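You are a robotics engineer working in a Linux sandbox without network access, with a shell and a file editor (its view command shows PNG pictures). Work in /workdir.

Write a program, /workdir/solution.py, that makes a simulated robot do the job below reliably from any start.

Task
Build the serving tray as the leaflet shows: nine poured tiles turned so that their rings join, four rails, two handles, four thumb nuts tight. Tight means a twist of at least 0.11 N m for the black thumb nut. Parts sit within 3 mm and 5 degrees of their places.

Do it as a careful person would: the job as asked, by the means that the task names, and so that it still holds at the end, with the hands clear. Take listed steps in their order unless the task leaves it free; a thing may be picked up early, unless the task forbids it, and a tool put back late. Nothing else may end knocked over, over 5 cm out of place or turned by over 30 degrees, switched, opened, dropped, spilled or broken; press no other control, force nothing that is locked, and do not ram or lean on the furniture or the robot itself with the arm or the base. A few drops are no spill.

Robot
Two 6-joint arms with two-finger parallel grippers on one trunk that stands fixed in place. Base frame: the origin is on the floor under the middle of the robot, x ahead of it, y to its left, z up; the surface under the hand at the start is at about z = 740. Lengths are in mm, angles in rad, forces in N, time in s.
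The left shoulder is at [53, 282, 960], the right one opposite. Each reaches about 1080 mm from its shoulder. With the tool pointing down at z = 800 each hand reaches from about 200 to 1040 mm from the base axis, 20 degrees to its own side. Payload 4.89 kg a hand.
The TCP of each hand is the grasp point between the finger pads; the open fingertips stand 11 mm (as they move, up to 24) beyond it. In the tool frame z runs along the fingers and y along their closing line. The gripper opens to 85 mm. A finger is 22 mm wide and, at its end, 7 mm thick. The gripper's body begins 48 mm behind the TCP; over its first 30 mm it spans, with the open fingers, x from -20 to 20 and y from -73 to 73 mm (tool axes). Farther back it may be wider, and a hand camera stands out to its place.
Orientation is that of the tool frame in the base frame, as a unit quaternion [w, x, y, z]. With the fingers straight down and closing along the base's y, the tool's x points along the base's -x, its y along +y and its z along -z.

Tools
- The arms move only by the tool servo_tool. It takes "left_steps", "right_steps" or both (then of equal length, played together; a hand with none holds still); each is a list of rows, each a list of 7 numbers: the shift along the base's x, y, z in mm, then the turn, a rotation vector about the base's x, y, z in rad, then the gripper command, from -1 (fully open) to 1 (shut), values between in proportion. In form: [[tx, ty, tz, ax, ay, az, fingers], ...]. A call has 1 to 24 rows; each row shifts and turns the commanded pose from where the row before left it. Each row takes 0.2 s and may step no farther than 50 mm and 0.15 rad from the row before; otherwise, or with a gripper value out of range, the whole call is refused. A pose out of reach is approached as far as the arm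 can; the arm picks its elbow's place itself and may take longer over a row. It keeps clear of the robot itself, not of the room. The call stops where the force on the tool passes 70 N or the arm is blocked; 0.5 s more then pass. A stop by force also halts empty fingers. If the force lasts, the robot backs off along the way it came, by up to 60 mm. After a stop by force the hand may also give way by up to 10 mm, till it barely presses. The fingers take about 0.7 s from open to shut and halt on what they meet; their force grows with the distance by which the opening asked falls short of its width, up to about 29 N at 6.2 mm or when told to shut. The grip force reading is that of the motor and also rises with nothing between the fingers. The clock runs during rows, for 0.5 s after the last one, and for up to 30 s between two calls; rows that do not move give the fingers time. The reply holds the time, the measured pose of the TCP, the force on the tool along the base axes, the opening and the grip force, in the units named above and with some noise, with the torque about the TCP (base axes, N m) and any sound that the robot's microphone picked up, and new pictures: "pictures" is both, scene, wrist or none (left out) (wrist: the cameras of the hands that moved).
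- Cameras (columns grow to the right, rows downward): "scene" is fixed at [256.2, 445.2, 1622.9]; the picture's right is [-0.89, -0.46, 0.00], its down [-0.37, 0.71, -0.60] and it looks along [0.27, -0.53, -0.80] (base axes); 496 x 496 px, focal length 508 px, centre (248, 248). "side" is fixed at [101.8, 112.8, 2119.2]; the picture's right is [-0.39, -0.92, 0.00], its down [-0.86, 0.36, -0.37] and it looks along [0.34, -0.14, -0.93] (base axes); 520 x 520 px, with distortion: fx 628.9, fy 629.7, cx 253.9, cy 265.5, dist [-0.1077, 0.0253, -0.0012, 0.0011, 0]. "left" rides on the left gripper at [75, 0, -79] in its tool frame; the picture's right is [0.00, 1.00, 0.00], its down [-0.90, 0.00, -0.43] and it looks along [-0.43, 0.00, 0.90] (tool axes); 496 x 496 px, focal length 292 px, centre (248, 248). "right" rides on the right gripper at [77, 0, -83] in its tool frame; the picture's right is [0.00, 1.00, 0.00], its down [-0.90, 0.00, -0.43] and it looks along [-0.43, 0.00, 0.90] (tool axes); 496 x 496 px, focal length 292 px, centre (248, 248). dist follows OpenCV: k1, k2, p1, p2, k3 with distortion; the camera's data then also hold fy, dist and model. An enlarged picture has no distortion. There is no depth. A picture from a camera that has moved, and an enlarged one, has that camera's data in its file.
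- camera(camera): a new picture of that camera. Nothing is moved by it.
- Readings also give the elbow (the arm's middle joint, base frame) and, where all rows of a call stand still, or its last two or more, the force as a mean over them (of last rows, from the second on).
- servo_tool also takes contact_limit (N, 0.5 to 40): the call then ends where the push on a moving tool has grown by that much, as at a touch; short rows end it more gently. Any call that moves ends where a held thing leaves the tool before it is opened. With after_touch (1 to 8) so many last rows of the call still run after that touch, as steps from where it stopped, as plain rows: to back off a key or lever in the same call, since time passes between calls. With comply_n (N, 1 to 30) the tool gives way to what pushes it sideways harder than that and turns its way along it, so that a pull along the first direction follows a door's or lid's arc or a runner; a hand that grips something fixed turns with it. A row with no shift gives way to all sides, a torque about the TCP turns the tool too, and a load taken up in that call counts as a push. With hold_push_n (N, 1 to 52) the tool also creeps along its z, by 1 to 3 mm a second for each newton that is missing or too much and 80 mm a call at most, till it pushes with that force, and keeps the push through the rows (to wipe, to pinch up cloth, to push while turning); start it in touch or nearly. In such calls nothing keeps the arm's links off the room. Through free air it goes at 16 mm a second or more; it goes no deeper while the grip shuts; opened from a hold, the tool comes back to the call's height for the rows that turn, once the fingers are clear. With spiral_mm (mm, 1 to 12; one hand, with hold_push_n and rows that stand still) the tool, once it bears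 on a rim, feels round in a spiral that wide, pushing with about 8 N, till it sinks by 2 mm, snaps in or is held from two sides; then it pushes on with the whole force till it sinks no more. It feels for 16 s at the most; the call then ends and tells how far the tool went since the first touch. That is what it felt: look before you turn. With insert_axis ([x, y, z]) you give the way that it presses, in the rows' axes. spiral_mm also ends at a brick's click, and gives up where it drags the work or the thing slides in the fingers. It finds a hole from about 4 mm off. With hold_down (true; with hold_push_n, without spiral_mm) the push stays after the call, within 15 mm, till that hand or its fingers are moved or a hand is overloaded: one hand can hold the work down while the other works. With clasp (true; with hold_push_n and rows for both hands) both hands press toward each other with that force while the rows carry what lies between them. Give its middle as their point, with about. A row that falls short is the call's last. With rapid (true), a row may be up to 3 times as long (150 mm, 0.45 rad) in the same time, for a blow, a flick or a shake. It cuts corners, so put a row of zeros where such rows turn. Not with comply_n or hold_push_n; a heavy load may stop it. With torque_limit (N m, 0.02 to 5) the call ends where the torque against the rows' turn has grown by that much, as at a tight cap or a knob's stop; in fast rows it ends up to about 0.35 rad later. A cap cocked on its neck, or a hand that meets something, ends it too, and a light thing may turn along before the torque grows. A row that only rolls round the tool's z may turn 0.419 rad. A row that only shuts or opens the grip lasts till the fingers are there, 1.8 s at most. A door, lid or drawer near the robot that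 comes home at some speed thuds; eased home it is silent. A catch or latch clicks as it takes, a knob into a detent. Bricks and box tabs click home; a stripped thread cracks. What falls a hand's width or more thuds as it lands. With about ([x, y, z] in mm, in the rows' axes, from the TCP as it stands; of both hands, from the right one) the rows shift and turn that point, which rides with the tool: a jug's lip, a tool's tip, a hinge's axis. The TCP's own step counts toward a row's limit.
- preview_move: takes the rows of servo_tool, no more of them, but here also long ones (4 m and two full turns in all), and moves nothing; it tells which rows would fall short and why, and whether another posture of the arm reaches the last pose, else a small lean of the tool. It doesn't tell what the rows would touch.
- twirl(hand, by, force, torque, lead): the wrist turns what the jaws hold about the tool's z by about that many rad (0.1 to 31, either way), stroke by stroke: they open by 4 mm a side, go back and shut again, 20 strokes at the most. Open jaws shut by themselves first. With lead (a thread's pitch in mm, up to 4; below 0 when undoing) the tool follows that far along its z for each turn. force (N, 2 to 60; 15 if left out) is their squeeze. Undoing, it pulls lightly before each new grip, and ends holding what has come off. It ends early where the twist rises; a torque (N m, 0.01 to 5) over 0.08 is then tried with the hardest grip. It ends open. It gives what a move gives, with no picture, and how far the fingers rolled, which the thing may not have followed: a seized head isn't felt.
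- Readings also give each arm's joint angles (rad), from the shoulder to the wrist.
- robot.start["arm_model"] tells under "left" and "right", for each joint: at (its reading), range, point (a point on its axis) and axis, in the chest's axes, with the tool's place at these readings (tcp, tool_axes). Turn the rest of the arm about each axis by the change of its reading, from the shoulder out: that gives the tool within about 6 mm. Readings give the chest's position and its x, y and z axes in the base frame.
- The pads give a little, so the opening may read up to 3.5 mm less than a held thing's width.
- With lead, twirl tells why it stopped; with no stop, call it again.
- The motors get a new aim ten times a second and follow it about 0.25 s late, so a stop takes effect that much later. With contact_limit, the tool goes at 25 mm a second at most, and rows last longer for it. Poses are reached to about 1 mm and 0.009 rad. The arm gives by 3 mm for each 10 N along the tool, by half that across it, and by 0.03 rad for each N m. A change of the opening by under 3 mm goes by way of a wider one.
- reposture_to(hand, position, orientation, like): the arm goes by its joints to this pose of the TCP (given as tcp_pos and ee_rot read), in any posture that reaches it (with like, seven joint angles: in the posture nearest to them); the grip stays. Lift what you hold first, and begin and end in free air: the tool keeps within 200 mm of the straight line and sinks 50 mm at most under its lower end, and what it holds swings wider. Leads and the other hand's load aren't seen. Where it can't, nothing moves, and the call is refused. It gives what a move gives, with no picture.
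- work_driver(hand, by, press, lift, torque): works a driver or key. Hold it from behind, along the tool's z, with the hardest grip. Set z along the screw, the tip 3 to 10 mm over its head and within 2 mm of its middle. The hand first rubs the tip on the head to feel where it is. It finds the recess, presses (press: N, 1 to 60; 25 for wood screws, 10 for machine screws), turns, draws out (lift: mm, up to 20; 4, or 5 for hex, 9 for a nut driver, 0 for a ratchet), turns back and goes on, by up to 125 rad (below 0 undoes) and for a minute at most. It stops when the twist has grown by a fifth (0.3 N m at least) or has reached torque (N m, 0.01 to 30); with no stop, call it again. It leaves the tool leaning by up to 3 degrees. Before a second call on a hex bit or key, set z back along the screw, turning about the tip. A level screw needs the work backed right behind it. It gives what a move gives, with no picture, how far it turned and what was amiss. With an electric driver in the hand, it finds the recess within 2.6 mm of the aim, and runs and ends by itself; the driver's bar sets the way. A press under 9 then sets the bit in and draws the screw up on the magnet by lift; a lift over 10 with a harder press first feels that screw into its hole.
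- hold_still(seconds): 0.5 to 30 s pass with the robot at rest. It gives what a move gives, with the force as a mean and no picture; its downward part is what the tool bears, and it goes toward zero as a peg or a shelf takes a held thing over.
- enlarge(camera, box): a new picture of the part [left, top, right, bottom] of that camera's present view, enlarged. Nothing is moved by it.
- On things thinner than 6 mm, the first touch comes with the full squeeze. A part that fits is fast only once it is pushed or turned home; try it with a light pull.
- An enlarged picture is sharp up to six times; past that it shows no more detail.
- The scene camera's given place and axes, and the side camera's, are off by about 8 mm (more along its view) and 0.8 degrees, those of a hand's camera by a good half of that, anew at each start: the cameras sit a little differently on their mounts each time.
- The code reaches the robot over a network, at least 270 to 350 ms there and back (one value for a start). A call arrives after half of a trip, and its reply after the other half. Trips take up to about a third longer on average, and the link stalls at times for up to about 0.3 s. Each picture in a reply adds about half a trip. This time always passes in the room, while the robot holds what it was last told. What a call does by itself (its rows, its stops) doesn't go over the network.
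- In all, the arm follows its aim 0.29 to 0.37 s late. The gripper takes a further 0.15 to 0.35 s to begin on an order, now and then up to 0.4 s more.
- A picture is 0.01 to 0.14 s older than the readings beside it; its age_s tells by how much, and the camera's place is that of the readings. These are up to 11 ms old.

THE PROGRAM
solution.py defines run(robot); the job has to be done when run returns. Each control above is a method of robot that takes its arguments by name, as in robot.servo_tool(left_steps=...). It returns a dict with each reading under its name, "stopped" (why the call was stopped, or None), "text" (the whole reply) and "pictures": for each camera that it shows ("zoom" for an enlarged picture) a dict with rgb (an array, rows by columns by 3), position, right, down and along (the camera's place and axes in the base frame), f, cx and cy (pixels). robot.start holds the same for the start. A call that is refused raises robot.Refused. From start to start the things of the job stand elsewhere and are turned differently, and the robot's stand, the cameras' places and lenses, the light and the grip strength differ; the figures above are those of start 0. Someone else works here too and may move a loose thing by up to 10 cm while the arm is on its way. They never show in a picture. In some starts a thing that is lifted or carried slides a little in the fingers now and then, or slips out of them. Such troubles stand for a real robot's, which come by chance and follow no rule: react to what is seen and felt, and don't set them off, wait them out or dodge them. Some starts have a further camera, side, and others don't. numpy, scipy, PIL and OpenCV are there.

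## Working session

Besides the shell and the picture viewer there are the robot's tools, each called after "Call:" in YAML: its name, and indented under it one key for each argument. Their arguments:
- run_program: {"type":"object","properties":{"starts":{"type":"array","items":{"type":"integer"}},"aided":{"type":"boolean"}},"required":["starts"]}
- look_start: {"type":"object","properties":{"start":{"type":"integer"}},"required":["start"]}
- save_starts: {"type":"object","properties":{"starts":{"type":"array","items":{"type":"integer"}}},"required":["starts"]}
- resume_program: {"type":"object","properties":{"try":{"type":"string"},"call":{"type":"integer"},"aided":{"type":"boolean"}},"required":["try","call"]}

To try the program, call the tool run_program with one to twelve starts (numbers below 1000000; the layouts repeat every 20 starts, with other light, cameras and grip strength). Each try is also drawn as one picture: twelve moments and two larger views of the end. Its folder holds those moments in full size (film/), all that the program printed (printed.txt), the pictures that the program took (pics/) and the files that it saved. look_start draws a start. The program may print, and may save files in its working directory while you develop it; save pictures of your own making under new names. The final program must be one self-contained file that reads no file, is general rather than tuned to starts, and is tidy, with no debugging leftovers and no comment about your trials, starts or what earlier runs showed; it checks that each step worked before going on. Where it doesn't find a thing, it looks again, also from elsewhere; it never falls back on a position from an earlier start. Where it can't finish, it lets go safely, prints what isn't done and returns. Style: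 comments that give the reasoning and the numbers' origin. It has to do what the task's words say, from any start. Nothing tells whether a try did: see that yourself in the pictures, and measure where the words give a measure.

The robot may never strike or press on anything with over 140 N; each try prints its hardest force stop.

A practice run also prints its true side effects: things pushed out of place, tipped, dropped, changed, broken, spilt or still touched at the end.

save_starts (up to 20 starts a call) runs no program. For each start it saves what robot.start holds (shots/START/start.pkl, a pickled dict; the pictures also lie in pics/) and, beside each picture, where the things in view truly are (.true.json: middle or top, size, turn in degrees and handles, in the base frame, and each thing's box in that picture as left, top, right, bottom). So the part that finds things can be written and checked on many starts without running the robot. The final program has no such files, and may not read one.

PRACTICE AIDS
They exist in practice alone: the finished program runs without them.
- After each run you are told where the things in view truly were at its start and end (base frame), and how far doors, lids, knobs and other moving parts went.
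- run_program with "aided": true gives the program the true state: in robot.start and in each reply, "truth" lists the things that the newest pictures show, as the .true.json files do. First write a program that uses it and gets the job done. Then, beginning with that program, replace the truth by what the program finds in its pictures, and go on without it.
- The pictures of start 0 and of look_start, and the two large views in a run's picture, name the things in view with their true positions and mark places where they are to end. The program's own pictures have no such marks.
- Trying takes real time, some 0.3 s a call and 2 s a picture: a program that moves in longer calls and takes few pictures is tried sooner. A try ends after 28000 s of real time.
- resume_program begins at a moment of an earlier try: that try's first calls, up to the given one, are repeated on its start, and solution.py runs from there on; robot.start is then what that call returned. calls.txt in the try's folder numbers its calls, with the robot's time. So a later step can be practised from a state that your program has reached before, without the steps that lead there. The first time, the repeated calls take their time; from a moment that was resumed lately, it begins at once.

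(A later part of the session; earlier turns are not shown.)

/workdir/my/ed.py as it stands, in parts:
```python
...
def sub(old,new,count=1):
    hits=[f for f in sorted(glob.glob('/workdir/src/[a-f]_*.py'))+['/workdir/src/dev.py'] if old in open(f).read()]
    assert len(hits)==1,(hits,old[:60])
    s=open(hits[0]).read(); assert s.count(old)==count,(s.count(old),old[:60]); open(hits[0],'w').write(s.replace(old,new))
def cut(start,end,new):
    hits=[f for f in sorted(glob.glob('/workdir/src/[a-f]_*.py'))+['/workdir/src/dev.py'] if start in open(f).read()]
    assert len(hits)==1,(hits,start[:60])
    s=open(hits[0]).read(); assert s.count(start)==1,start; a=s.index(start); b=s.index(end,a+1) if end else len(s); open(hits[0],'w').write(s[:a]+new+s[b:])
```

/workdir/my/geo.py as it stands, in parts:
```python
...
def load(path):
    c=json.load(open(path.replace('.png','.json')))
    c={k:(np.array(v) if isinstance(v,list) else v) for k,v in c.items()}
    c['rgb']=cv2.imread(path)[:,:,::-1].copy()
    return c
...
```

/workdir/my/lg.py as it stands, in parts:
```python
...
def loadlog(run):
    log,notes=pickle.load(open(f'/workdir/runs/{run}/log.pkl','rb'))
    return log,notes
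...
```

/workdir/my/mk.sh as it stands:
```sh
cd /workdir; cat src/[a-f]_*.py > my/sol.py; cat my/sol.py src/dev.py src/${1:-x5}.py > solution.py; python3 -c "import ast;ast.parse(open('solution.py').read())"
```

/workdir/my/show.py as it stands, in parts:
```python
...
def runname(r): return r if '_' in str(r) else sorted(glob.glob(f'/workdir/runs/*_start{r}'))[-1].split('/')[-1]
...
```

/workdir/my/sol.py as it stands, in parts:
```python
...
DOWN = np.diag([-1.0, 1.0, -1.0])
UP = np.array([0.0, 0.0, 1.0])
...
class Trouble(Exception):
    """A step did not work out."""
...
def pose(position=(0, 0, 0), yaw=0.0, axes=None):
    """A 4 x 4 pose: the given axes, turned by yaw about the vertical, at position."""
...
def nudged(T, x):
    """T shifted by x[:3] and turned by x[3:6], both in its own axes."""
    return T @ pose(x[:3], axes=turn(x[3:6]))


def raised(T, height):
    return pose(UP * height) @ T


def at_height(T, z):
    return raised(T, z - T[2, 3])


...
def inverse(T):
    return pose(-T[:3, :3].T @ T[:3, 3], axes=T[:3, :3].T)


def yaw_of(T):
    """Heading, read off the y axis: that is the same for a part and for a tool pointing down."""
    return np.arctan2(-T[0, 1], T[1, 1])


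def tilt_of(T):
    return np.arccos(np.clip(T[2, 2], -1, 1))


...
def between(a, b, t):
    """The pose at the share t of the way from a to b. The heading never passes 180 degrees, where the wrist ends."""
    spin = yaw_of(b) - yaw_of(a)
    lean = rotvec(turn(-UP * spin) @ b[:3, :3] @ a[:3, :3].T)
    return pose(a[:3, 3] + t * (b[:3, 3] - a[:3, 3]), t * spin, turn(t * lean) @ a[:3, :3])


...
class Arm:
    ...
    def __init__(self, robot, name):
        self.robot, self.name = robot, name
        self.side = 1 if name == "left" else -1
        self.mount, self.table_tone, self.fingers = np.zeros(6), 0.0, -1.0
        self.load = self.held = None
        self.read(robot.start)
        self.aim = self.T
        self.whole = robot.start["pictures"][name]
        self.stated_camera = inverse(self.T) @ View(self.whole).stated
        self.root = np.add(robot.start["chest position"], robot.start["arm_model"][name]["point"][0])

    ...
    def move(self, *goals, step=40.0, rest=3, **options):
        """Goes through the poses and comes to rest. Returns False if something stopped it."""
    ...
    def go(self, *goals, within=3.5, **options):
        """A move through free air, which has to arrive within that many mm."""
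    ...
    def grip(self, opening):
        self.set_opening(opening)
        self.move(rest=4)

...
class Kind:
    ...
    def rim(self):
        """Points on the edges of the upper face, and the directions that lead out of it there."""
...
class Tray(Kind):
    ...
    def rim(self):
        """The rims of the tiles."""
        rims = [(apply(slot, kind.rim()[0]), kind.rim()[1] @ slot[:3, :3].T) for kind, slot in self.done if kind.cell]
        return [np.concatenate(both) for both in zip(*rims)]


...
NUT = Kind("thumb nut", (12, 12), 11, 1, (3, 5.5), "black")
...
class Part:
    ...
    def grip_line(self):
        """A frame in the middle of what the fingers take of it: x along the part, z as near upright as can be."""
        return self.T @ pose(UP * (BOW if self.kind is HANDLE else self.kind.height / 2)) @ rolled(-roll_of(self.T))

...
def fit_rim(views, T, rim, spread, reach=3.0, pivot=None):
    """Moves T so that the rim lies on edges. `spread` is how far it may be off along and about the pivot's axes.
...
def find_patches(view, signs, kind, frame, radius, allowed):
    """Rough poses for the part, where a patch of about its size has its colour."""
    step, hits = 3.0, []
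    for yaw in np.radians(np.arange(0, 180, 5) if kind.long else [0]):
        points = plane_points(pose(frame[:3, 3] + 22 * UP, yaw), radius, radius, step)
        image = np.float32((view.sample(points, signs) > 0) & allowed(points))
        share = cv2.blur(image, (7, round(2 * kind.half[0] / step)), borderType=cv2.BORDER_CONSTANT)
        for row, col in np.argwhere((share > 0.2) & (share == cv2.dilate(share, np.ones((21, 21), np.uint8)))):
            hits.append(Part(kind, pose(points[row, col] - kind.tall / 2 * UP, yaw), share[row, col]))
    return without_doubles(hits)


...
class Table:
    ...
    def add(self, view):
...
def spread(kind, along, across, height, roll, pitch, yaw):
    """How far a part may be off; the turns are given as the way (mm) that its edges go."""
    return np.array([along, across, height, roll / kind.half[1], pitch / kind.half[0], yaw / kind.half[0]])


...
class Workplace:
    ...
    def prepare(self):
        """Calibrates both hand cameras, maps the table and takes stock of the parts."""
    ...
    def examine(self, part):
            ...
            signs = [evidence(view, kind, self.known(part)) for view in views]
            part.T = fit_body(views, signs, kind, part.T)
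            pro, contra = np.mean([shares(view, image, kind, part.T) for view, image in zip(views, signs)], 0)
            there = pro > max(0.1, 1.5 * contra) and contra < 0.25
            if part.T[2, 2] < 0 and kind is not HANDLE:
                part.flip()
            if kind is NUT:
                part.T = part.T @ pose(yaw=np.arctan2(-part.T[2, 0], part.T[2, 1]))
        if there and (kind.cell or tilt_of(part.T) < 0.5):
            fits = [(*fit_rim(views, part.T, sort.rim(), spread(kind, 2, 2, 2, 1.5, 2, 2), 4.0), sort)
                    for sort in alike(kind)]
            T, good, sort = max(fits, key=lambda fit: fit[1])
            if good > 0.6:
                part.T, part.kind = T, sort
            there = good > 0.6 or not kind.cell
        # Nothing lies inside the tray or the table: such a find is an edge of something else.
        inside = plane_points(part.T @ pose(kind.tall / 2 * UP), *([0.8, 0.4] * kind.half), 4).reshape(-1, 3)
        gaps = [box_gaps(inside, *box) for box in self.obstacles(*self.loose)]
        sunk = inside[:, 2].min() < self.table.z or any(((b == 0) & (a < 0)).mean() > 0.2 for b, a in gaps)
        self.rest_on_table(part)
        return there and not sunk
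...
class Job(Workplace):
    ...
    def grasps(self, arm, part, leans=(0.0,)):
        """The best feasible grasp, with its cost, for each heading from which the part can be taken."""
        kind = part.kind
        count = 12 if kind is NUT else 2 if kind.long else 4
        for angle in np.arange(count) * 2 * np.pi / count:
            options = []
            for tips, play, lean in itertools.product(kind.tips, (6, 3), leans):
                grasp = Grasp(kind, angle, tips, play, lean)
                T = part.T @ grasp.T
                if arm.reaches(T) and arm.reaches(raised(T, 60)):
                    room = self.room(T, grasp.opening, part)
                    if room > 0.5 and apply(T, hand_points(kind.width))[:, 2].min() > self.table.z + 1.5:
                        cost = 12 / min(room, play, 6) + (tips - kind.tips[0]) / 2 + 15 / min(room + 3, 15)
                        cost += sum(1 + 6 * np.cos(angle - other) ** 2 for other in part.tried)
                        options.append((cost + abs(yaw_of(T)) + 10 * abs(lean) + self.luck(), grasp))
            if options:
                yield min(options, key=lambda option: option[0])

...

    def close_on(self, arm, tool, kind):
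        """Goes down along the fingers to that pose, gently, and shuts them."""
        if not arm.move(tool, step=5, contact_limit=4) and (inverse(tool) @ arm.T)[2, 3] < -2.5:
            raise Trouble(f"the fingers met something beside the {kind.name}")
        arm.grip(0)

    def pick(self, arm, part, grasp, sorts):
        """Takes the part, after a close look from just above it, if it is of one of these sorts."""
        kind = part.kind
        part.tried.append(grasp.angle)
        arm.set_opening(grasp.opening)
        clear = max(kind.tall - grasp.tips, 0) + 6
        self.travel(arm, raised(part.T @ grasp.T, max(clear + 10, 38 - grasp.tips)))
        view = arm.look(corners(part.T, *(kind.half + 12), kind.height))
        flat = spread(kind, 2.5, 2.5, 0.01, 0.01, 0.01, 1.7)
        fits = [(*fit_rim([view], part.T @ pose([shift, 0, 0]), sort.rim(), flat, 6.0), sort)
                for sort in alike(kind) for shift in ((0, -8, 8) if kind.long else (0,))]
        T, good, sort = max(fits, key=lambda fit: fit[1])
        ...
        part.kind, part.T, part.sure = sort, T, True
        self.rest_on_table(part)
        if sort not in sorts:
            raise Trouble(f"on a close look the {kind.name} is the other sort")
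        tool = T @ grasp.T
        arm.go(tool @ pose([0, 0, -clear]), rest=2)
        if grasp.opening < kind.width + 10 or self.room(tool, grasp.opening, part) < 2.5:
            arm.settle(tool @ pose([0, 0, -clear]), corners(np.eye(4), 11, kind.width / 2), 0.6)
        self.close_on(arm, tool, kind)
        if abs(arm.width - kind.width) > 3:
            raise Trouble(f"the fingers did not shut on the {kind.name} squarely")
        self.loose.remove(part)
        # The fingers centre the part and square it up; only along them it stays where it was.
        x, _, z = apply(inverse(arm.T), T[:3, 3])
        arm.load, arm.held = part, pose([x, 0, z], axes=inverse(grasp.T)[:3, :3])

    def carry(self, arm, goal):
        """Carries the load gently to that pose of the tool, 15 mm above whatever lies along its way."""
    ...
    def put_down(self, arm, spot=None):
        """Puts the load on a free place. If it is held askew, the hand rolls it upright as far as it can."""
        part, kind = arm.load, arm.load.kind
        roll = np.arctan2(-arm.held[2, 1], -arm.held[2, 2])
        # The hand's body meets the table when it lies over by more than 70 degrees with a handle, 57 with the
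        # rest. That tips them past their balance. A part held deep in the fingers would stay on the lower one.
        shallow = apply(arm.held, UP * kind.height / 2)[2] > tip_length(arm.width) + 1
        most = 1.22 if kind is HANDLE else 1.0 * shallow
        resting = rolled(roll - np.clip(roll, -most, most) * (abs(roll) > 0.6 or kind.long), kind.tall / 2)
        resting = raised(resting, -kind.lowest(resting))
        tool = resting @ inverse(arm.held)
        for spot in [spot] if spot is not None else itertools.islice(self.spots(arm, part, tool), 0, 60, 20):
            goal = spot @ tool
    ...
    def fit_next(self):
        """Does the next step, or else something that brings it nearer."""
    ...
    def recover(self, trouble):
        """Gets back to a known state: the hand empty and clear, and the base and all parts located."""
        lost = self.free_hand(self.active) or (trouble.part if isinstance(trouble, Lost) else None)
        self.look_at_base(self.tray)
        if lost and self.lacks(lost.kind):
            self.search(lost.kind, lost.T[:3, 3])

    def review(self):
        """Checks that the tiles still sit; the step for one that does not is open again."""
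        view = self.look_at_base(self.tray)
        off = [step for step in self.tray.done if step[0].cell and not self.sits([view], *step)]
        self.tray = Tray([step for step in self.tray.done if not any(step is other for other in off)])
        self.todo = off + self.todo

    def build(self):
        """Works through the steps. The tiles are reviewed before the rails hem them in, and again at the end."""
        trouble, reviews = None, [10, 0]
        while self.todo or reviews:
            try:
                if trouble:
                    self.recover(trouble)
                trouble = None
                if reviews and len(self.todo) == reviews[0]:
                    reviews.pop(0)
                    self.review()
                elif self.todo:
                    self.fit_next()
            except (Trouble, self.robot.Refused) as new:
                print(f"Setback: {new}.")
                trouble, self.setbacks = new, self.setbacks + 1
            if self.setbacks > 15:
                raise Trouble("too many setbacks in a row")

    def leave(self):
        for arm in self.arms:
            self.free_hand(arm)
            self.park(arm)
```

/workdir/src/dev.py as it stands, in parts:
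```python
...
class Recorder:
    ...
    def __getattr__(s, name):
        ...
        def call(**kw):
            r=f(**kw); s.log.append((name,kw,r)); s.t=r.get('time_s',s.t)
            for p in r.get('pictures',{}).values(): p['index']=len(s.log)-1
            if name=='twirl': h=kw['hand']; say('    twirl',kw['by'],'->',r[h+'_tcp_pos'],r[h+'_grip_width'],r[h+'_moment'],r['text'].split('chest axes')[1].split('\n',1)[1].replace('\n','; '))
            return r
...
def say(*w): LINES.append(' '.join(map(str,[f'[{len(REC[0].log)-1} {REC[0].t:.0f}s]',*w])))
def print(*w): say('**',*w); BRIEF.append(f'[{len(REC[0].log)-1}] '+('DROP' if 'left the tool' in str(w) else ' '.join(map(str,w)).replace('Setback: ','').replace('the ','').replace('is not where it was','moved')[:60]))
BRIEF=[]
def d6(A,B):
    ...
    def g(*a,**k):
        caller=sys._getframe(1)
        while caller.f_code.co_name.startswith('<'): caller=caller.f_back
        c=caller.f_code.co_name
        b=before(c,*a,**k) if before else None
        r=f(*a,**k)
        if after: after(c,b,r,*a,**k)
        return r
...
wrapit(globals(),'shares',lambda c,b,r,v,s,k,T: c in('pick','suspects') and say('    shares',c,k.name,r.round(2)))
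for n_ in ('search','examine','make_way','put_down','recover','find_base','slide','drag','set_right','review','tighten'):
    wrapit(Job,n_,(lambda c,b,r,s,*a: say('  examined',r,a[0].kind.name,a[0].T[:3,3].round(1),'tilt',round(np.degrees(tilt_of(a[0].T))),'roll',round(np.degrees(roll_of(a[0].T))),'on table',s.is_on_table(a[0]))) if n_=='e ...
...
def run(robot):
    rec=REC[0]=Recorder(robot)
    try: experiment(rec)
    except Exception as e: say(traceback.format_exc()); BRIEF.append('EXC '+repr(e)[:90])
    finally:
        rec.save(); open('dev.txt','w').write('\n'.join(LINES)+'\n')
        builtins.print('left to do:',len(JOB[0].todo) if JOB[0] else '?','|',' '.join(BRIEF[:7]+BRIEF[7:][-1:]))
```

View /workdir/my/o.png

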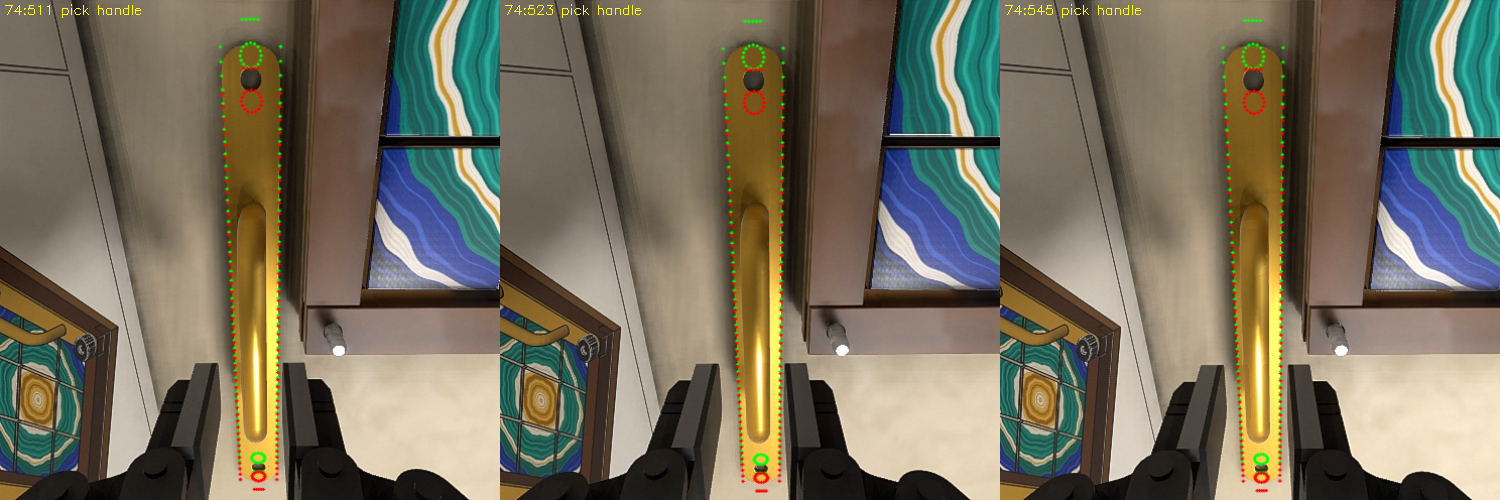

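```bash
cd /workdir && cat my/ed.py && python3 - <<'E'
import sys; sys.path.insert(0,'/workdir/my')
from ed import *
cut('''    def review(self):''','''    def leave(self):''','''    def build(self):
        """Works through the steps, and gets over setbacks as long as that leads on."""
        trouble = None
        while self.todo:
            try:
                if trouble:
                    self.recover(trouble)
                trouble = None
                self.fit_next()
            except (Trouble, self.robot.Refused) as new:
                print(f"Setback: {new}.")
                trouble, self.setbacks = new, self.setbacks + 1
            if self.setbacks > 15:
                raise Trouble("too many setbacks in a row")

''')
sub('''        roll = np.arctan2(-arm.held[2, 1], -arm.held[2, 2])
''','''        roll = np.arctan2(-arm.held[2, 1], -arm.held[2, 2]) * (abs(arm.held[1, 0]) < 0.1)
''')
sub('''    def close_on(self, arm, tool, kind):
        """Goes down along the fingers to that pose, gently, and shuts them."""
        if not arm.move(tool, step=5, contact_limit=4) and (inverse(tool) @ arm.T)[2, 3] < -2.5:
''','''    def close_on(self, arm, tool, kind, short=2.5):
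        """Goes down along the fingers to that pose, gently, and shuts them unless they stay too far short of it."""
        if not arm.move(tool, step=5, contact_limit=4) and (inverse(tool) @ arm.T)[2, 3] < -short:
''')
sub('''        self.close_on(arm, tool, kind)
        if abs(arm.width''','''        self.close_on(arm, tool, kind, 2.5 + kind.tips[-1] - grasp.tips)
        if abs(arm.width''')
sub('''                        cost += sum(1 + 6 * np.cos(angle - other) ** 2 for other in part.tried)
''','''                        cost += sum(1 + 6 * np.cos(angle - g.angle) ** 2 + 3 * (tips == g.tips) for g in part.tried)
''')
sub('''part.tried.append(grasp.angle)''','''part.tried.append(grasp)''')
sub('''        if there and (kind.cell or tilt_of(part.T) < 0.5):
            fits = [(*fit_rim(views, part.T, sort.rim(), spread(kind, 2, 2, 2, 1.5, 2, 2), 4.0), sort)
                    for sort in alike(kind)]
            T, good, sort = max(fits, key=lambda fit: fit[1])
''','''        # A nut's outline tells little about its tilt, so its rim is also tried upright.
        starts = [part.T] * bool(kind.cell or tilt_of(part.T) < 0.5)
        starts += [pose(part.grip_line()[:3, 3] - UP * kind.height / 2)] * (kind is NUT)
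        if there and starts:
            fits = [(*fit_rim(views, T, sort.rim(), spread(kind, 2, 2, 2, 1.5, 2, 2), 4.0), sort)
                    for sort in alike(kind) for T in starts]
            T, good, sort = max(fits, key=lambda fit: fit[1])
''')
sub('''        for row, col in np.argwhere((share > 0.2) & (share == cv2.dilate(share, np.ones((21, 21), np.uint8)))):
''','''        peaks = (share > (0.2 if kind.long else 0.5)) & (share == cv2.dilate(share, np.ones((21, 21), np.uint8)))
        for row, col in np.argwhere(peaks):
''')
E
sed -i "s/'set_right','review','tighten'/'set_right','tighten'/" src/dev.py
cat > src/x10.py <<'E'
# dev: drop parts on purpose to exercise the recovery
def experiment(robot):
    job=JOB[0]=Job(robot)
    job.prepare()
    job.todo=job.todo[9:17]
    rng=np.random.default_rng(int(abs(robot.start['left_tcp_pos'][1])*10+abs(robot.start['right_tcp_pos'][0])*1000))
    dropped=set()
    plain=Job.line_up
    def line_up(s,arm,slot,height):
        key=len(s.todo)
        if key not in dropped and (arm.load.kind is not NUT or True):
            dropped.add(key)
            goal=raised(s.base@slot@inverse(arm.held),height+12)
            f=rng.choice([rng.uniform(0.1,0.6),rng.uniform(0.6,1.0),rng.uniform(0.85,1.0)])
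            mid=between(at_height(arm.aim,goal[2,3]+5),goal,f)
            roll=rng.choice([0,0,0.5,-0.5])
            s.carry(arm,raised(mid,10*abs(roll)))
            if roll: arm.go(nudged(arm.aim,[0,0,0,roll,0,0]))
            say('INJECT drop',arm.load.kind.name,'f',round(f,2),'roll',roll,'bottom',round((arm.T@arm.held)[2,3]-s.table.z)); BRIEF.append(f'<{arm.load.kind.name}>')
            arm.grip(arm.width+10); arm.go(pose(arm.aim[:3,3]+UP*30,yaw_of(arm.aim),DOWN)); arm.grip(0)
            raise Trouble('injected')
        return plain(s,arm,slot,height)
    Job.line_up=line_up
    job.build()
    job.leave()
    say('DONE')
E
sed -i "s/' '.join(BRIEF\[:7\]+BRIEF\[7:\]\[-1:\])/' '.join(BRIEF[:NB]+BRIEF[NB:][-1:])/; s/^BRIEF=\[\]/BRIEF=[]; NB=7/" src/dev.py; echo "NB=0" >> src/x10.py
sh my/mk.sh x10
```

```text
import glob
def sub(old,new,count=1):
    hits=[f for f in sorted(glob.glob('/workdir/src/[a-f]_*.py'))+['/workdir/src/dev.py'] if old in open(f).read()]
    assert len(hits)==1,(hits,old[:60])
    s=open(hits[0]).read(); assert s.count(old)==count,(s.count(old),old[:60]); open(hits[0],'w').write(s.replace(old,new))
def cut(start,end,new):
    hits=[f for f in sorted(glob.glob('/workdir/src/[a-f]_*.py'))+['/workdir/src/dev.py'] if start in open(f).read()]
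    assert len(hits)==1,(hits,start[:60])
    s=open(hits[0]).read(); assert s.count(start)==1,start; a=s.index(start); b=s.index(end,a+1) if end else len(s); open(hits[0],'w').write(s[:a]+new+s[b:])
```

Call:
run_program:
  starts: [21,22,23,24,25,26]

```text
start 21: the program ran to its end; ended at 1671 s after 548 calls; force stops 0; side effects: none; picture: runs/019_start21/film.png
truly, at the start (base frame, mm): 
truly, at the end (base frame, mm): studded base middle [601.0, 70.0, 762.0], turned -87.0 degrees; gold tile middle [553.0, -117.0, 745.0], turned -38.0 degrees; teal tile middle [476.0, -310.0, 745.0], turned 25.0 degrees; teal tile middle [751.0, -216.0, 745.0], turned 90.0 degrees; teal tile middle [395.0, -87.0, 745.0], turned 170.0 degrees; teal tile middle [872.0, -312.0, 745.0], turned -68.0 degrees; blue tile middle [857.0, -182.0, 745.0], turned -162.0 degrees; blue tile middle [641.0, -283.0, 745.0], turned 177.0 degrees; blue tile middle [395.0, 46.0, 745.0], turned -87.0 degrees; blue tile middle [452.0, -216.0, 745.0], turned -139.0 degrees; walnut rail middle [510.0, 66.0, 761.0], turned 93.0 degrees; walnut rail middle [693.0, 74.0, 761.0], turned 93.0 degrees; walnut rail middle [597.0, 161.0, 761.0], turned -177.0 degrees; walnut rail middle [598.0, 31.0, 775.0], turned 180.0 degrees; gold handle middle [761.0, 184.0, 758.0], turned 89.0 degrees; gold handle middle [767.0, -40.0, 758.0], turned 92.0 degrees
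left to do: 5 | EXC Trouble('too many setbacks in a row')

start 22: the program ran to its end; ended at 2081 s after 666 calls; force stops 0; side effects: none; picture: runs/019_start22/film.png
truly, at the start (base frame, mm): 
truly, at the end (base frame, mm): studded base middle [631.0, 86.0, 762.0], turned -92.0 degrees; gold tile middle [672.0, -201.0, 745.0], turned -159.0 degrees; teal tile middle [930.0, -212.0, 745.0], turned -106.0 degrees; teal tile middle [764.0, -236.0, 745.0], turned 145.0 degrees; teal tile middle [425.0, -124.0, 745.0], turned 10.0 degrees; teal tile middle [468.0, 25.0, 745.0], turned 163.0 degrees; blue tile middle [675.0, -60.0, 745.0], turned -4.0 degrees; blue tile middle [545.0, -63.0, 745.0], turned -79.0 degrees; blue tile middle [519.0, -311.0, 745.0], turned 158.0 degrees; blue tile middle [538.0, -177.0, 745.0], turned 85.0 degrees; walnut rail middle [540.0, 89.0, 761.0], turned -92.0 degrees; walnut rail middle [722.0, 84.0, 761.0], turned -92.0 degrees; walnut rail middle [634.0, 177.0, 761.0], turned 178.0 degrees; walnut rail middle [630.0, 35.0, 770.0], turned 178.0 degrees; gold handle middle [811.0, 215.0, 758.0], turned 94.0 degrees; gold handle middle [788.0, -6.0, 758.0], turned 76.0 degrees
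left to do: 5 | EXC Trouble('too many setbacks in a row')

start 23: the program ran to its end; ended at 867 s after 326 calls; force stops 0; side effects: none; picture: runs/019_start23/film.png
truly, at the start (base frame, mm): 
truly, at the end (base frame, mm): studded base middle [599.0, 80.0, 762.0], turned -90.0 degrees; gold tile middle [583.0, -279.0, 745.0], turned 45.0 degrees; teal tile middle [431.0, 121.0, 745.0], turned -109.0 degrees; teal tile middle [423.0, -232.0, 745.0], turned -93.0 degrees; teal tile middle [378.0, 24.0, 745.0], turned 147.0 degrees; teal tile middle [685.0, -74.0, 745.0], turned 45.0 degrees; blue tile middle [576.0, -160.0, 745.0], turned -53.0 degrees; blue tile middle [496.0, -78.0, 745.0], turned -1.0 degrees; blue tile middle [368.0, -135.0, 745.0], turned -70.0 degrees; blue tile middle [677.0, -160.0, 745.0], turned -158.0 degrees; walnut rail middle [508.0, 80.0, 761.0], turned -90.0 degrees; walnut rail middle [691.0, 80.0, 761.0], turned -90.0 degrees; walnut rail middle [595.0, 12.0, 775.0], turned 180.0 degrees; walnut rail middle [599.0, 172.0, 761.0], turned -180.0 degrees; gold handle middle [744.0, 226.0, 758.0], turned 99.0 degrees; gold handle middle [758.0, -74.0, 758.0], turned 93.0 degrees
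left to do: 5 | EXC Trouble('too many setbacks in a row')

start 24: the program ran to its end; ended at 970 s after 306 calls; force stops 0; side effects: none; picture: runs/019_start24/film.png
truly, at the start (base frame, mm): 
truly, at the end (base frame, mm): 
left to do: 8 | EXC Trouble('too many setbacks in a row')

start 25: the program ran to its end; ended at 2361 s after 783 calls; force stops 0; side effects: none; picture: runs/019_start25/film.png
truly, at the start (base frame, mm): 
truly, at the end (base frame, mm): studded base middle [710.0, 34.0, 762.0], turned -92.0 degrees; gold tile middle [703.0, -292.0, 745.0], turned 89.0 degrees; teal tile middle [452.0, -147.0, 745.0], turned -158.0 degrees; teal tile middle [687.0, -211.0, 745.0], turned 37.0 degrees; teal tile middle [551.0, -157.0, 745.0], turned 156.0 degrees; teal tile middle [778.0, -154.0, 745.0], turned 129.0 degrees; blue tile middle [807.0, -294.0, 745.0], turned 124.0 degrees; blue tile middle [659.0, -124.0, 745.0], turned 82.0 degrees; blue tile middle [559.0, -327.0, 745.0], turned -15.0 degrees; blue tile middle [926.0, -224.0, 745.0], turned 121.0 degrees; walnut rail middle [801.0, 30.0, 761.0], turned -93.0 degrees; walnut rail middle [619.0, 38.0, 761.0], turned 88.0 degrees; walnut rail middle [714.0, 125.0, 761.0], turned 178.0 degrees; walnut rail middle [701.0, -27.0, 775.0], turned 177.0 degrees; gold handle middle [862.0, 156.0, 758.0], turned 91.0 degrees; gold handle middle [860.0, -79.0, 758.0], turned 90.0 degrees
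left to do: 5 | EXC Trouble('too many setbacks in a row')

start 26: the program ran to its end; ended at 1979 s after 645 calls; force stops 0; side effects: none; picture: runs/019_start26/film.png
truly, at the start (base frame, mm): 
truly, at the end (base frame, mm): studded base middle [563.0, 45.0, 762.0], turned 87.0 degrees; gold tile middle [729.0, -343.0, 745.0], turned 25.0 degrees; teal tile middle [618.0, -133.0, 745.0], turned 18.0 degrees; teal tile middle [789.0, -92.0, 745.0], turned 15.0 degrees; teal tile middle [539.0, -239.0, 745.0], turned -7.0 degrees; teal tile middle [714.0, -205.0, 745.0], turned 116.0 degrees; blue tile middle [844.0, -306.0, 745.0], turned -11.0 degrees; blue tile middle [715.0, -93.0, 745.0], turned 92.0 degrees; blue tile middle [629.0, -242.0, 745.0], turned -112.0 degrees; blue tile middle [991.0, -223.0, 745.0], turned 43.0 degrees; walnut rail middle [654.0, 40.0, 761.0], turned 87.0 degrees; walnut rail middle [472.0, 50.0, 761.0], turned 87.0 degrees; walnut rail middle [574.0, -19.0, 775.0], turned 177.0 degrees; walnut rail middle [568.0, 136.0, 761.0], turned 177.0 degrees; gold handle middle [860.0, 205.0, 758.0], turned 92.0 degrees; gold handle middle [857.0, -95.0, 758.0], turned 92.0 degrees
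left to do: 5 | EXC Trouble('too many setbacks in a row')
```

```bash
cd /workdir && grep -E "INJECT|Setback|examined|SET_RIGHT|DRAG|body|patches|PUT_DOWN" runs/019_start23/dev.txt | cut -c1-190 | head -90
```

```text
[74 214s] INJECT drop lower rail f 0.73 roll 0.0 bottom 58
[77 221s] ** Setback: injected.
[83 234s]     patches [([528.0, 116.0], 0.22)]
[89 247s]     body lower rail [530.5 118.7 756. ] roll 1 pitch 0 [[0.24, 0.01], [0.27, 0.01], [0.17, 0.0]]
[89 247s]   examined True lower rail [530.7 118.4 755.9] tilt 1 roll -1 on table False
[89 247s]   SET_RIGHT
[93 270s]   PUT_DOWN
[139 382s] INJECT drop lower rail f 0.1 roll 0.0 bottom 62
[142 388s] ** Setback: injected.
[154 416s]     body lower rail [584.8 254.2 739.4] roll 1 pitch 0 [[0.99, 0.01], [0.98, 0.02], [0.98, 0.02]]
[154 416s]   examined True lower rail [584.8 254.4 740.2] tilt 0 roll 0 on table True
[183 496s] INJECT drop upper rail f 0.15 roll 0.0 bottom 53
[186 502s] ** Setback: injected.
[198 529s]     body upper rail [545.1 302.1 739.5] roll -4 pitch 0 [[0.97, 0.03], [0.88, 0.12], [0.98, 0.02]]
[198 529s]   examined True upper rail [544.6 302.8 740.2] tilt 0 roll 0 on table True
[229 619s] INJECT drop upper rail f 0.93 roll 0.0 bottom 50
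[232 625s] ** Setback: injected.
[238 637s]     patches []
[244 651s]     body upper rail [596.5   1.4 779.5] roll -156 pitch -11 [[0.06, 0.01], [0.06, 0.02], [0.0, 0.01]]
[244 651s]   examined False lower rail [593.7   8.9 763.4] tilt 26 roll 24 on table False
[246 664s]     patches []
[248 672s]     patches []
[250 680s]     patches [([343.0, 448.0], 0.73)]
[256 694s]     body upper rail [275.3 489.2 954.6] roll -133 pitch 34 [[0.85, 0.15], [0.0, 0.0], [0.89, 0.11]]
[256 694s]   examined True lower rail [273.4 504.1 944.7] tilt 56 roll 47 on table False
[256 694s]   SET_RIGHT
[259 712s] ** Setback: the fingers missed the upper rail.
[264 725s]     patches [([308.0, 456.0], 0.26)]
[270 738s]     body upper rail [250.5 520.6 951.3] roll 116 pitch -29 [[0.97, 0.03], [0.0, 0.0], [0.91, 0.09]]
[270 738s]   examined True lower rail [258.5 505.9 944.6] tilt 68 roll -64 on table False
[270 738s]   SET_RIGHT
[273 758s] ** Setback: the fingers missed the upper rail.
[278 772s]     patches []
[284 788s]     body upper rail [596.3   4.8 768.4] roll -74 pitch -10 [[0.05, 0.0], [0.04, 0.01], [0.0, 0.0]]
[284 788s]   examined False upper rail [596.3   4.8 768.4] tilt 74 roll -74 on table False
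[286 800s]     patches []
[288 806s]     patches []
[290 812s] ** Setback: the left arm does not get to [ 438.  283. 1052.].
[293 817s] ** Setback: the left arm does not get to [648.  82. 904.].
[296 822s] ** Setback: the left arm does not get to [648.  82. 904.].
[299 826s] ** Setback: the left arm does not get to [648.  82. 904.].
[302 831s] ** Setback: the left arm does not get to [648.  82. 904.].
[305 835s] ** Setback: the left arm does not get to [648.  82. 904.].
[308 840s] ** Setback: the left arm does not get to [648.  82. 904.].
[311 844s] ** Setback: the left arm does not get to [648.  82. 904.].
[314 849s] ** Setback: the left arm does not get to [648.  82. 904.].
[317 854s] ** Setback: the left arm does not get to [648.  82. 904.].
[320 858s] ** Setback: the left arm does not get to [648.  82. 904.].
[323 863s] ** Setback: the left arm does not get to [648.  82. 904.].
[326 867s] ** Setback: the left arm does not get to [648.  82. 904.].
```

```bash
cd /workdir && cat my/t8.py my/offline.py; python3 my/show.py 3 500 23:238,240,242,244,250,252
```

```text
from offline import *
import time
def overlay(v,kind,T,signs=None,size=400):
    im=bgr(v.rgb*1.2)
    if signs is not None: im[signs>0]=im[signs>0]*0.6+np.array([0,100,0]); im[signs==0]=im[signs==0]*0.6+np.array([100,0,0])
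    for k,t in zip(kind,T): cv2.drawContours(im,cv2.findContours(v.silhouette(k,t),cv2.RETR_LIST,cv2.CHAIN_APPROX_NONE)[0],-1,(0,0,255),1)
    return cv2.resize(im,(size,size))
if __name__=='__main__':
    r='80'; job=job_from(r); log,notes=loadlog(runname(r)); tts=[]
    for v,first in sweeps(r):
        if first: tts.append(np.nanmedian(v.sample(plane_points(pose([-150,0,-BOARD])@job.base,100,200,4),v.tones),axis=(0,1)))
    def V(i):
        h=log[i][1]['camera']=='right'; return View(pic(log,i),job.arms[h].mount,tts[h])
    base=[n for n in notes if n.get('tag')=='look_at_base' and n['views'][0][0]==246][0]['T']
    lost=[n for n in notes if n.get('tag')=='pick' and n['views'][0][0]<246][-1]['T']
    known=[p for p in job.loose if not p.kind.cell and np.linalg.norm((p.T-lost)[:3,3])>15]+[Part(Tray(),base)]+[Part(k,base@s) for k,s in STEPS[:9]]
    v=V(248); v.rgb[280:]=v.tones[280:]=np.nan
    t0=time.time(); s=evidence(v,LOW_RAIL,known); ps=find_patches(v,s,LOW_RAIL,pose([650,60,740]),300,job.table.holds); print(time.time()-t0,[(p.T[:3,3],p.score) for p in ps])
    ims=[overlay(v,[LOW_RAIL]*len(ps),[p.T for p in ps],s,496)]
    vs=[V(i) for i in (246,248,270)]; ss=[evidence(v,LOW_RAIL,known) for v in vs]
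    t0=time.time(); T=fit_body(vs,ss,LOW_RAIL,ps[0].T); print(time.time()-t0,T[:3,3],np.degrees(roll_of(T)),T[2,0],[shares(v,s,LOW_RAIL,T) for v,s in zip(vs,ss)])
    ims+=[overlay(v,[LOW_RAIL],[T],s,496) for v,s in zip(vs,ss)]
    grid(ims,'/workdir/my/o.png',2)
from show import *
class FakeRobot:
    def __init__(s,start): s.start=start
def job_from(run):
    log,notes=loadlog(runname(run))
    start=dict(log[0][2]); start['pictures']={k:dict(v,rgb=cv2.imdecode(v['rgb'],1)) for k,v in start['pictures'].items()}
    n=[n for n in notes if isinstance(n,dict) and n['tag']=='prepared'][0]
    job=Job(FakeRobot(start)); job.base=n['base']
    for a,m in zip(job.arms,n['mounts']): a.mount=m
    job.table=Table(n["table"]["z"]); vars(job.table).update({k:v for k,v in n['table'].items() if k!='points'})
    job.loose=[Part(KIND[k],T,s) for k,T,s in n['loose']]
    return job
def draw_map(job,scale=1.0):
    t=job.table; im=np.zeros(t.seen.shape+(3,),np.uint8); im[t.seen]=90; im[t.bare]=170; im[t.clutter<=0]=(0,0,200)
    im[int((t.foot-t.x[0])/3),t.boards]=(255,0,0)
    im=cv2.resize(im,None,fx=3*scale,fy=3*scale,interpolation=cv2.INTER_NEAREST)
    def poly(T,half,c): 
        p=corners(T,*half)[[0,1,3,2]]; cv2.polylines(im,[np.int32(np.c_[(p[:,1]-t.y[0]),(p[:,0]-t.x[0])]*scale)],True,c,1)
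    poly(job.base,(101,101),(0,255,255))
    for p in job.loose: poly(p.T,p.kind.half,(0,120,0) if p.kind.cell else (0,0,0))
    return im[::-1,::-1].copy()
def sweeps(run):
    """(view, is_first_of_arm) of the first survey, by the logged whole pictures taken high up"""
    log,notes=loadlog(runname(run)); out=[]; mounts={}
    txt=open(f'/workdir/runs/{runname(run)}/dev.txt').read().split('\n')
    import re
    ms=[np.array(list(map(float,l.split('[')[-1].strip(' ]').split())))/[1,1,1,1e3,1e3,1e3] for l in txt if 'ribs calibrate 9' in l][-2:]
    idx=[int(l[1:].split()[0]) for l in txt if 'ribs calibrate 9' in l][-2:]
    for h,m,i0 in zip(('left','right'),ms,idx):
        i=i0+1; first=True
        while i<len(log):
            n,kw,r=log[i]; i+=1
            if n=='servo_tool':
                if h+'_steps' not in kw: break
                last=r; continue
            if n!='camera': break
            v=View(pic(log,i-1),m)
            if v.eye[2]<1090: break
            w,x,y,z=last[h+'_ee_rot']; T=pose(last[h+'_tcp_pos'],axes=Rotation.from_quat([x,y,z,w]).as_matrix())
            v.hide_beyond(corners(T,12,42.5,11)); v.index=i-1; out.append((v,first)); first=False
    return out
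```

View /workdir/my/o.png

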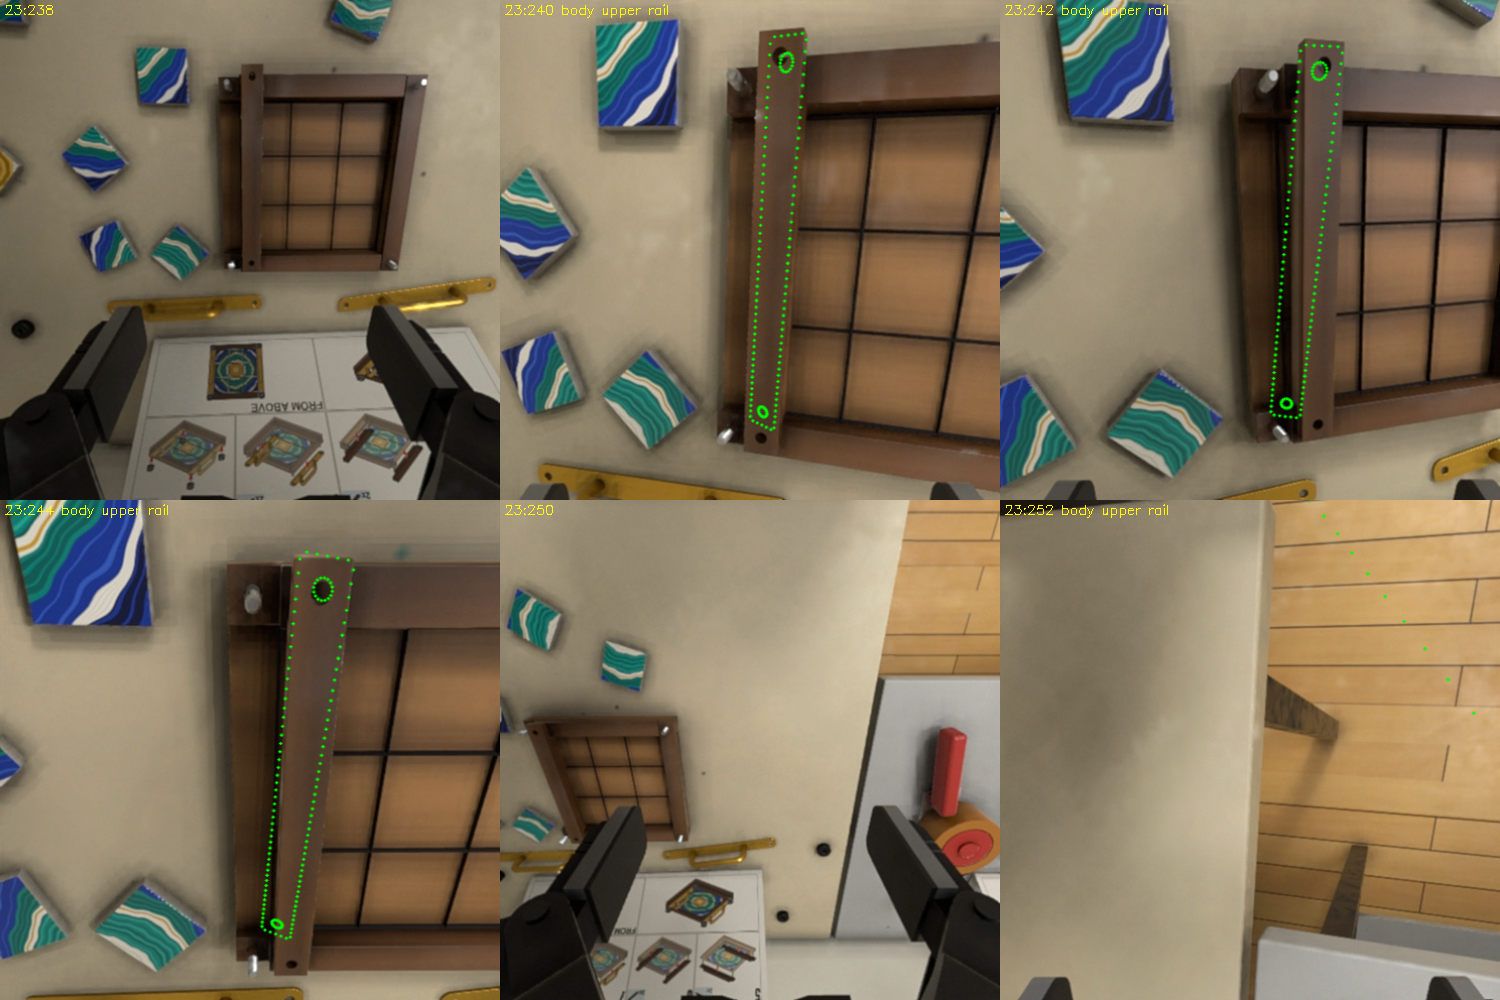

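```bash
cd /workdir && for s in 24 21; do echo == $s; grep -E "INJECT|Setback|examined|SET_RIGHT|DRAG|PUT_DOWN|move (close_on|put_down|set_right)" runs/019_start$s/dev.txt | cut -c1-170 | uniq -f2 | head -42; done
```

```text
== 24
[76 217s]     move close_on free off [-1.  -0.2  0.4] F [ 0.18 -0.27  0.05] M [ 0.   -0.02 -0.05] w 31.5
[79 227s] INJECT drop lower rail f 0.96 roll -0.5 bottom 66
[82 233s] ** Setback: injected.
[94 260s]   examined False lower rail [747.4   1.1 646.5] tilt 36 roll -15 on table False
[100 274s]   examined False upper rail [585.1   3.  765. ] tilt 88 roll 88 on table False
[112 313s]   examined True lower rail [ 650.7 -522.3  823.2] tilt 85 roll -83 on table False
[112 313s]   SET_RIGHT
[114 330s]     move close_on free off [-0.3  0.5  0. ] F [-0.43 -0.07 -0.07] M [ 0.01 -0.02  0.02] w 35.7
[115 332s] ** Setback: the fingers missed the lower rail.
[126 362s]   examined True upper rail [ 606.  -767.1  986.3] tilt 81 roll -81 on table False
[126 362s]   SET_RIGHT
[128 379s]     move close_on free off [ 0.3 -0.  -0.7] F [ 0.07  0.03 -0.08] M [ 0.02  0.04 -0.05] w 36.1
[129 381s] ** Setback: the fingers missed the lower rail.
[142 413s]   examined True lower rail [ 603.3 -715.5  905.1] tilt 63 roll 30 on table False
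[142 413s]   SET_RIGHT
[144 431s]     move close_on free off [-0.4 -0.1  0.6] F [ 0.    0.2  -0.36] M [ 0.01 -0.03  0.02] w 35.8
[145 434s] ** Setback: the fingers missed the lower rail.
[158 465s]   examined True lower rail [ 604.  -713.1  906.6] tilt 62 roll 30 on table False
[158 465s]   SET_RIGHT
[160 486s]     move close_on free off [ 0.1 -0.2 -0.4] F [ 0.2   0.1  -0.01] M [-0.03 -0.03  0.01] w 29.7
[161 489s] ** Setback: the fingers missed the lower rail.
[174 522s]   examined True upper rail [ 610.  -707.1  908.6] tilt 56 roll -10 on table False
[174 522s]   SET_RIGHT
[176 541s]     move close_on free off [-0.3 -0.2  0.6] F [ 0.11 -0.12  0.12] M [0.   0.01 0.01] w 36.4
[177 544s] ** Setback: the fingers missed the lower rail.
[190 576s]   examined True lower rail [ 574.2 -657.4 1018.6] tilt 82 roll -82 on table False
[190 576s]   SET_RIGHT
[192 598s]     move close_on free off [-0.8 -0.3  0.3] F [-0.05 -0.03 -0.1 ] M [ 0.03  0.   -0.01] w 35.9
[193 600s] ** Setback: the fingers missed the lower rail.
[204 631s]   examined True upper rail [ 609.5 -704.2 1009.2] tilt 51 roll -44 on table False
[204 631s]   SET_RIGHT
[204 631s]   DRAG
[204 631s] ** Setback: the lower rail cannot be got at.
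[208 652s]   SET_RIGHT
[211 664s]     move close_on free off [ 0.1 -0.4  1.1] F [-0.22  0.06  0.11] M [-0.02 -0.02  0.01] w 35.8
[212 666s] ** Setback: the fingers missed the lower rail.
[224 698s]   examined True lower rail [ 603.5 -691.5  954.6] tilt 55 roll 53 on table False
[224 698s]   SET_RIGHT
[226 719s]     move close_on free off [ 0.7 -0.1 -0.8] F [0.09 0.11 0.37] M [-0.03  0.    0.02] w 36.2
[227 721s] ** Setback: the fingers missed the lower rail.
[239 753s]   examined True lower rail [ 597.2 -701.5  914.4] tilt 85 roll -83 on table False
[239 753s]   SET_RIGHT
== 21
[72 209s]     move close_on free off [ 0.3 -0.4  0. ] F [-0.19  0.08  0.18] M [ 0.04 -0.01  0.01] w 32.1
[74 215s] INJECT drop lower rail f 0.32 roll 0.0 bottom 60
[77 221s] ** Setback: injected.
[89 246s]   examined True lower rail [645.  168.6 753.7] tilt 11 roll 10 on table False
[89 246s]   SET_RIGHT
[91 261s]     move close_on free off [ 0.  -0.2 -0.1] F [-0.16  0.07 -0.09] M [0.02 0.01 0.  ] w 35.8
[93 267s]     move set_right free off [ 0.2 -0.3 -0.4] F [-0.04  0.1  -0.51] M [0.   0.01 0.02] w 20.1
[93 267s]   PUT_DOWN
[96 276s]     move put_down STOP ow 8 (right hand): the force on the tool changed by as much as  off [0.4 0.7 3. ] F [-0.48 -0.91  3.72] M [ 0.   -0.03 -0.04] w 20.1
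[107 302s]     move close_on free off [ 0.3 -0.7  0. ] F [0.13 0.24 0.17] M [-0.02  0.01  0.03] w 32.0
[134 369s]     move close_on free off [ 0.1 -0.5 -0.2] F [-0.1   0.    0.08] M [-0.04  0.02 -0.01] w 31.5
[137 378s] INJECT drop lower rail f 0.8 roll -0.5 bottom 69
[140 385s] ** Setback: injected.
[152 412s]   examined True lower rail [686.3 117.1 754.9] tilt 11 roll 10 on table False
[152 412s]   SET_RIGHT
[154 431s]     move close_on free off [-0.2  0.4  0.6] F [-0.08  0.22  0.03] M [ 0.02 -0.04 -0.01] w 36.6
[156 438s]     move set_right free off [-0.5  0.2  0.2] F [-0.01  0.39 -0.29] M [0.01 0.   0.  ] w 20.1
[156 438s]   PUT_DOWN
[159 446s]     move put_down STOP ow 8 (left hand): the force on the tool changed by as much as w off [0.5 0.4 2.4] F [-0.09  0.07  4.17] M [-0.04 -0.14 -0.02] w 20.1
[168 466s]     move close_on free off [0.2 0.1 0.6] F [ 0.06 -0.02 -0.13] M [ 0.   -0.01 -0.02] w 32.3
[188 513s]     move close_on free off [-0.2  0.1 -0.4] F [ 0.06  0.09 -0.05] M [0.   0.01 0.01] w 32.1
[191 521s] INJECT drop upper rail f 0.66 roll -0.5 bottom 59
[194 528s] ** Setback: injected.
[206 554s]   examined True lower rail [620.9 270.3 750.5] tilt 90 roll 90 on table True
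[206 554s]   SET_RIGHT
[208 568s]     move close_on free off [-0.1  0.2 -1.8] F [ 0.1  -0.21  0.04] M [-0.01 -0.02 -0.02] w 35.2
[210 574s]     move set_right free off [ 0.2 -0.5 -0.4] F [-0.18  0.13 -0.22] M [ 0.   -0.01  0.02] w 18.0
[210 574s]   PUT_DOWN
[213 586s]     move put_down STOP ow 13 (left hand): the force on the tool changed by as much as  off [ 0.8 -0.3  2.4] F [0.4 1.5 1.6] M [0.05 0.   0.01] w 18.0
[216 594s] ** Setback: the upper rail has been laid down anew.
[227 619s]   examined True upper rail [442.  244.3 740.5] tilt 0 roll 0 on table True
[238 662s]     move close_on free off [ 0.4 -0.1  0. ] F [-0.12  0.07 -0.11] M [-0.02  0.01  0.02] w 31.7
[261 720s]     move close_on free off [-0.2  0.4 -0.6] F [-0.02 -0.03 -0.27] M [ 0.02  0.   -0.05] w 31.4
[264 730s] INJECT drop upper rail f 0.91 roll -0.5 bottom 59
[267 737s] ** Setback: injected.
[279 763s]   examined False upper rail [617.9   7.9 632.6] tilt 87 roll -87 on table False
[291 803s]   examined True lower rail [287.6 505.2 903.6] tilt 62 roll -27 on table False
[291 803s]   SET_RIGHT
[293 817s]     move close_on free off [ 31.7 -66.6 -18.4] F [ 0.2 -0.2 -0.1] M [ 0.02 -0.01 -0.01] w 35.9
[294 819s] ** Setback: the fingers missed the upper rail.
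[305 846s]   examined True lower rail [235.4 500.7 959.2] tilt 68 roll 64 on table False
[305 846s]   SET_RIGHT
```

```bash
cd /workdir && python3 - <<'E'
import sys; sys.path.insert(0,'my')
from show import *
log,notes=loadlog(runname('23'))
for i in list(range(284,296)):
    n,kw,r=log[i]
    if n=='servo_tool': print(i,list(kw)[0],len(list(kw.values())[0]),r['left_tcp_pos'],r['left_ee_rot'],r['left_joint angles'],r['text'].split('chest axes')[1].split('\n',1)[-1][:300].replace('\n','; '))
print({k:[j for j in v] for k,v in log[0][2]['arm_model']['left'].items() if k=='range'})
E
```

```text
285 left_steps 21 [381.1, 521.9, 999.8] [-0.073, 0.0, 0.997, -0.001] [-0.649, -0.307, 0.0, 2.173, 1.749, 1.658, -0.644] : [[1.0, 0.0, 0.0], [0.0, 1.0, 0.0], [0.0, 0.0, 1.0]]
287 left_steps 11 [189.5, 520.1, 1001.6] [-0.071, 0.0, 0.998, -0.001] [-1.323, -0.974, 0.0, 2.428, 1.415, 1.709, -1.319] : [[1.0, 0.0, 0.0], [0.0, 1.0, 0.0], [0.0, 0.0, 1.0]]
289 left_steps 15 [193.0, 517.4, 1002.2] [-0.075, 0.0, 0.997, 0.0] [-1.278, -0.958, 0.0, 2.423, 1.422, 1.716, -1.276] : [[1.0, 0.0, 0.0], [0.0, 1.0, 0.0], [0.0, 0.0, 1.0]]
290 left_steps 12 [193.1, 517.4, 1002.2] [-0.075, 0.0, 0.997, 0.0] [-1.278, -0.958, 0.0, 2.423, 1.421, 1.716, -1.276] : [[1.0, 0.0, 0.0], [0.0, 1.0, 0.0], [0.0, 0.0, 1.0]]
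291 left_steps 4 [193.1, 517.4, 1002.2] [-0.075, 0.0, 0.997, 0.0] [-1.278, -0.958, 0.0, 2.423, 1.421, 1.716, -1.276] : [[1.0, 0.0, 0.0], [0.0, 1.0, 0.0], [0.0, 0.0, 1.0]]
292 left_steps 22 [193.1, 517.4, 1002.2] [-0.075, 0.0, 0.997, 0.0] [-1.278, -0.958, 0.0, 2.423, 1.421, 1.716, -1.276] : [[1.0, 0.0, 0.0], [0.0, 1.0, 0.0], [0.0, 0.0, 1.0]]
293 left_steps 19 [193.1, 517.4, 1002.2] [-0.075, 0.0, 0.997, 0.0] [-1.278, -0.958, 0.0, 2.423, 1.421, 1.716, -1.276] : [[1.0, 0.0, 0.0], [0.0, 1.0, 0.0], [0.0, 0.0, 1.0]]
294 left_steps 4 [193.1, 517.4, 1002.2] [-0.075, 0.0, 0.997, 0.0] [-1.278, -0.958, 0.0, 2.423, 1.421, 1.716, -1.276] : [[1.0, 0.0, 0.0], [0.0, 1.0, 0.0], [0.0, 0.0, 1.0]]
295 left_steps 22 [193.1, 517.4, 1002.2] [-0.075, 0.0, 0.997, 0.0] [-1.278, -0.958, 0.0, 2.423, 1.421, 1.716, -1.276] : [[1.0, 0.0, 0.0], [0.0, 1.0, 0.0], [0.0, 0.0, 1.0]]
{'range': [[-2.96706, 2.96706], [-1.65806, 1.95477], [0.0, 0.0], [0.03491, 2.86234], [-1.15192, 4.76475], [-2.96706, 2.96706], [-3.05433, 3.05433]]}
```

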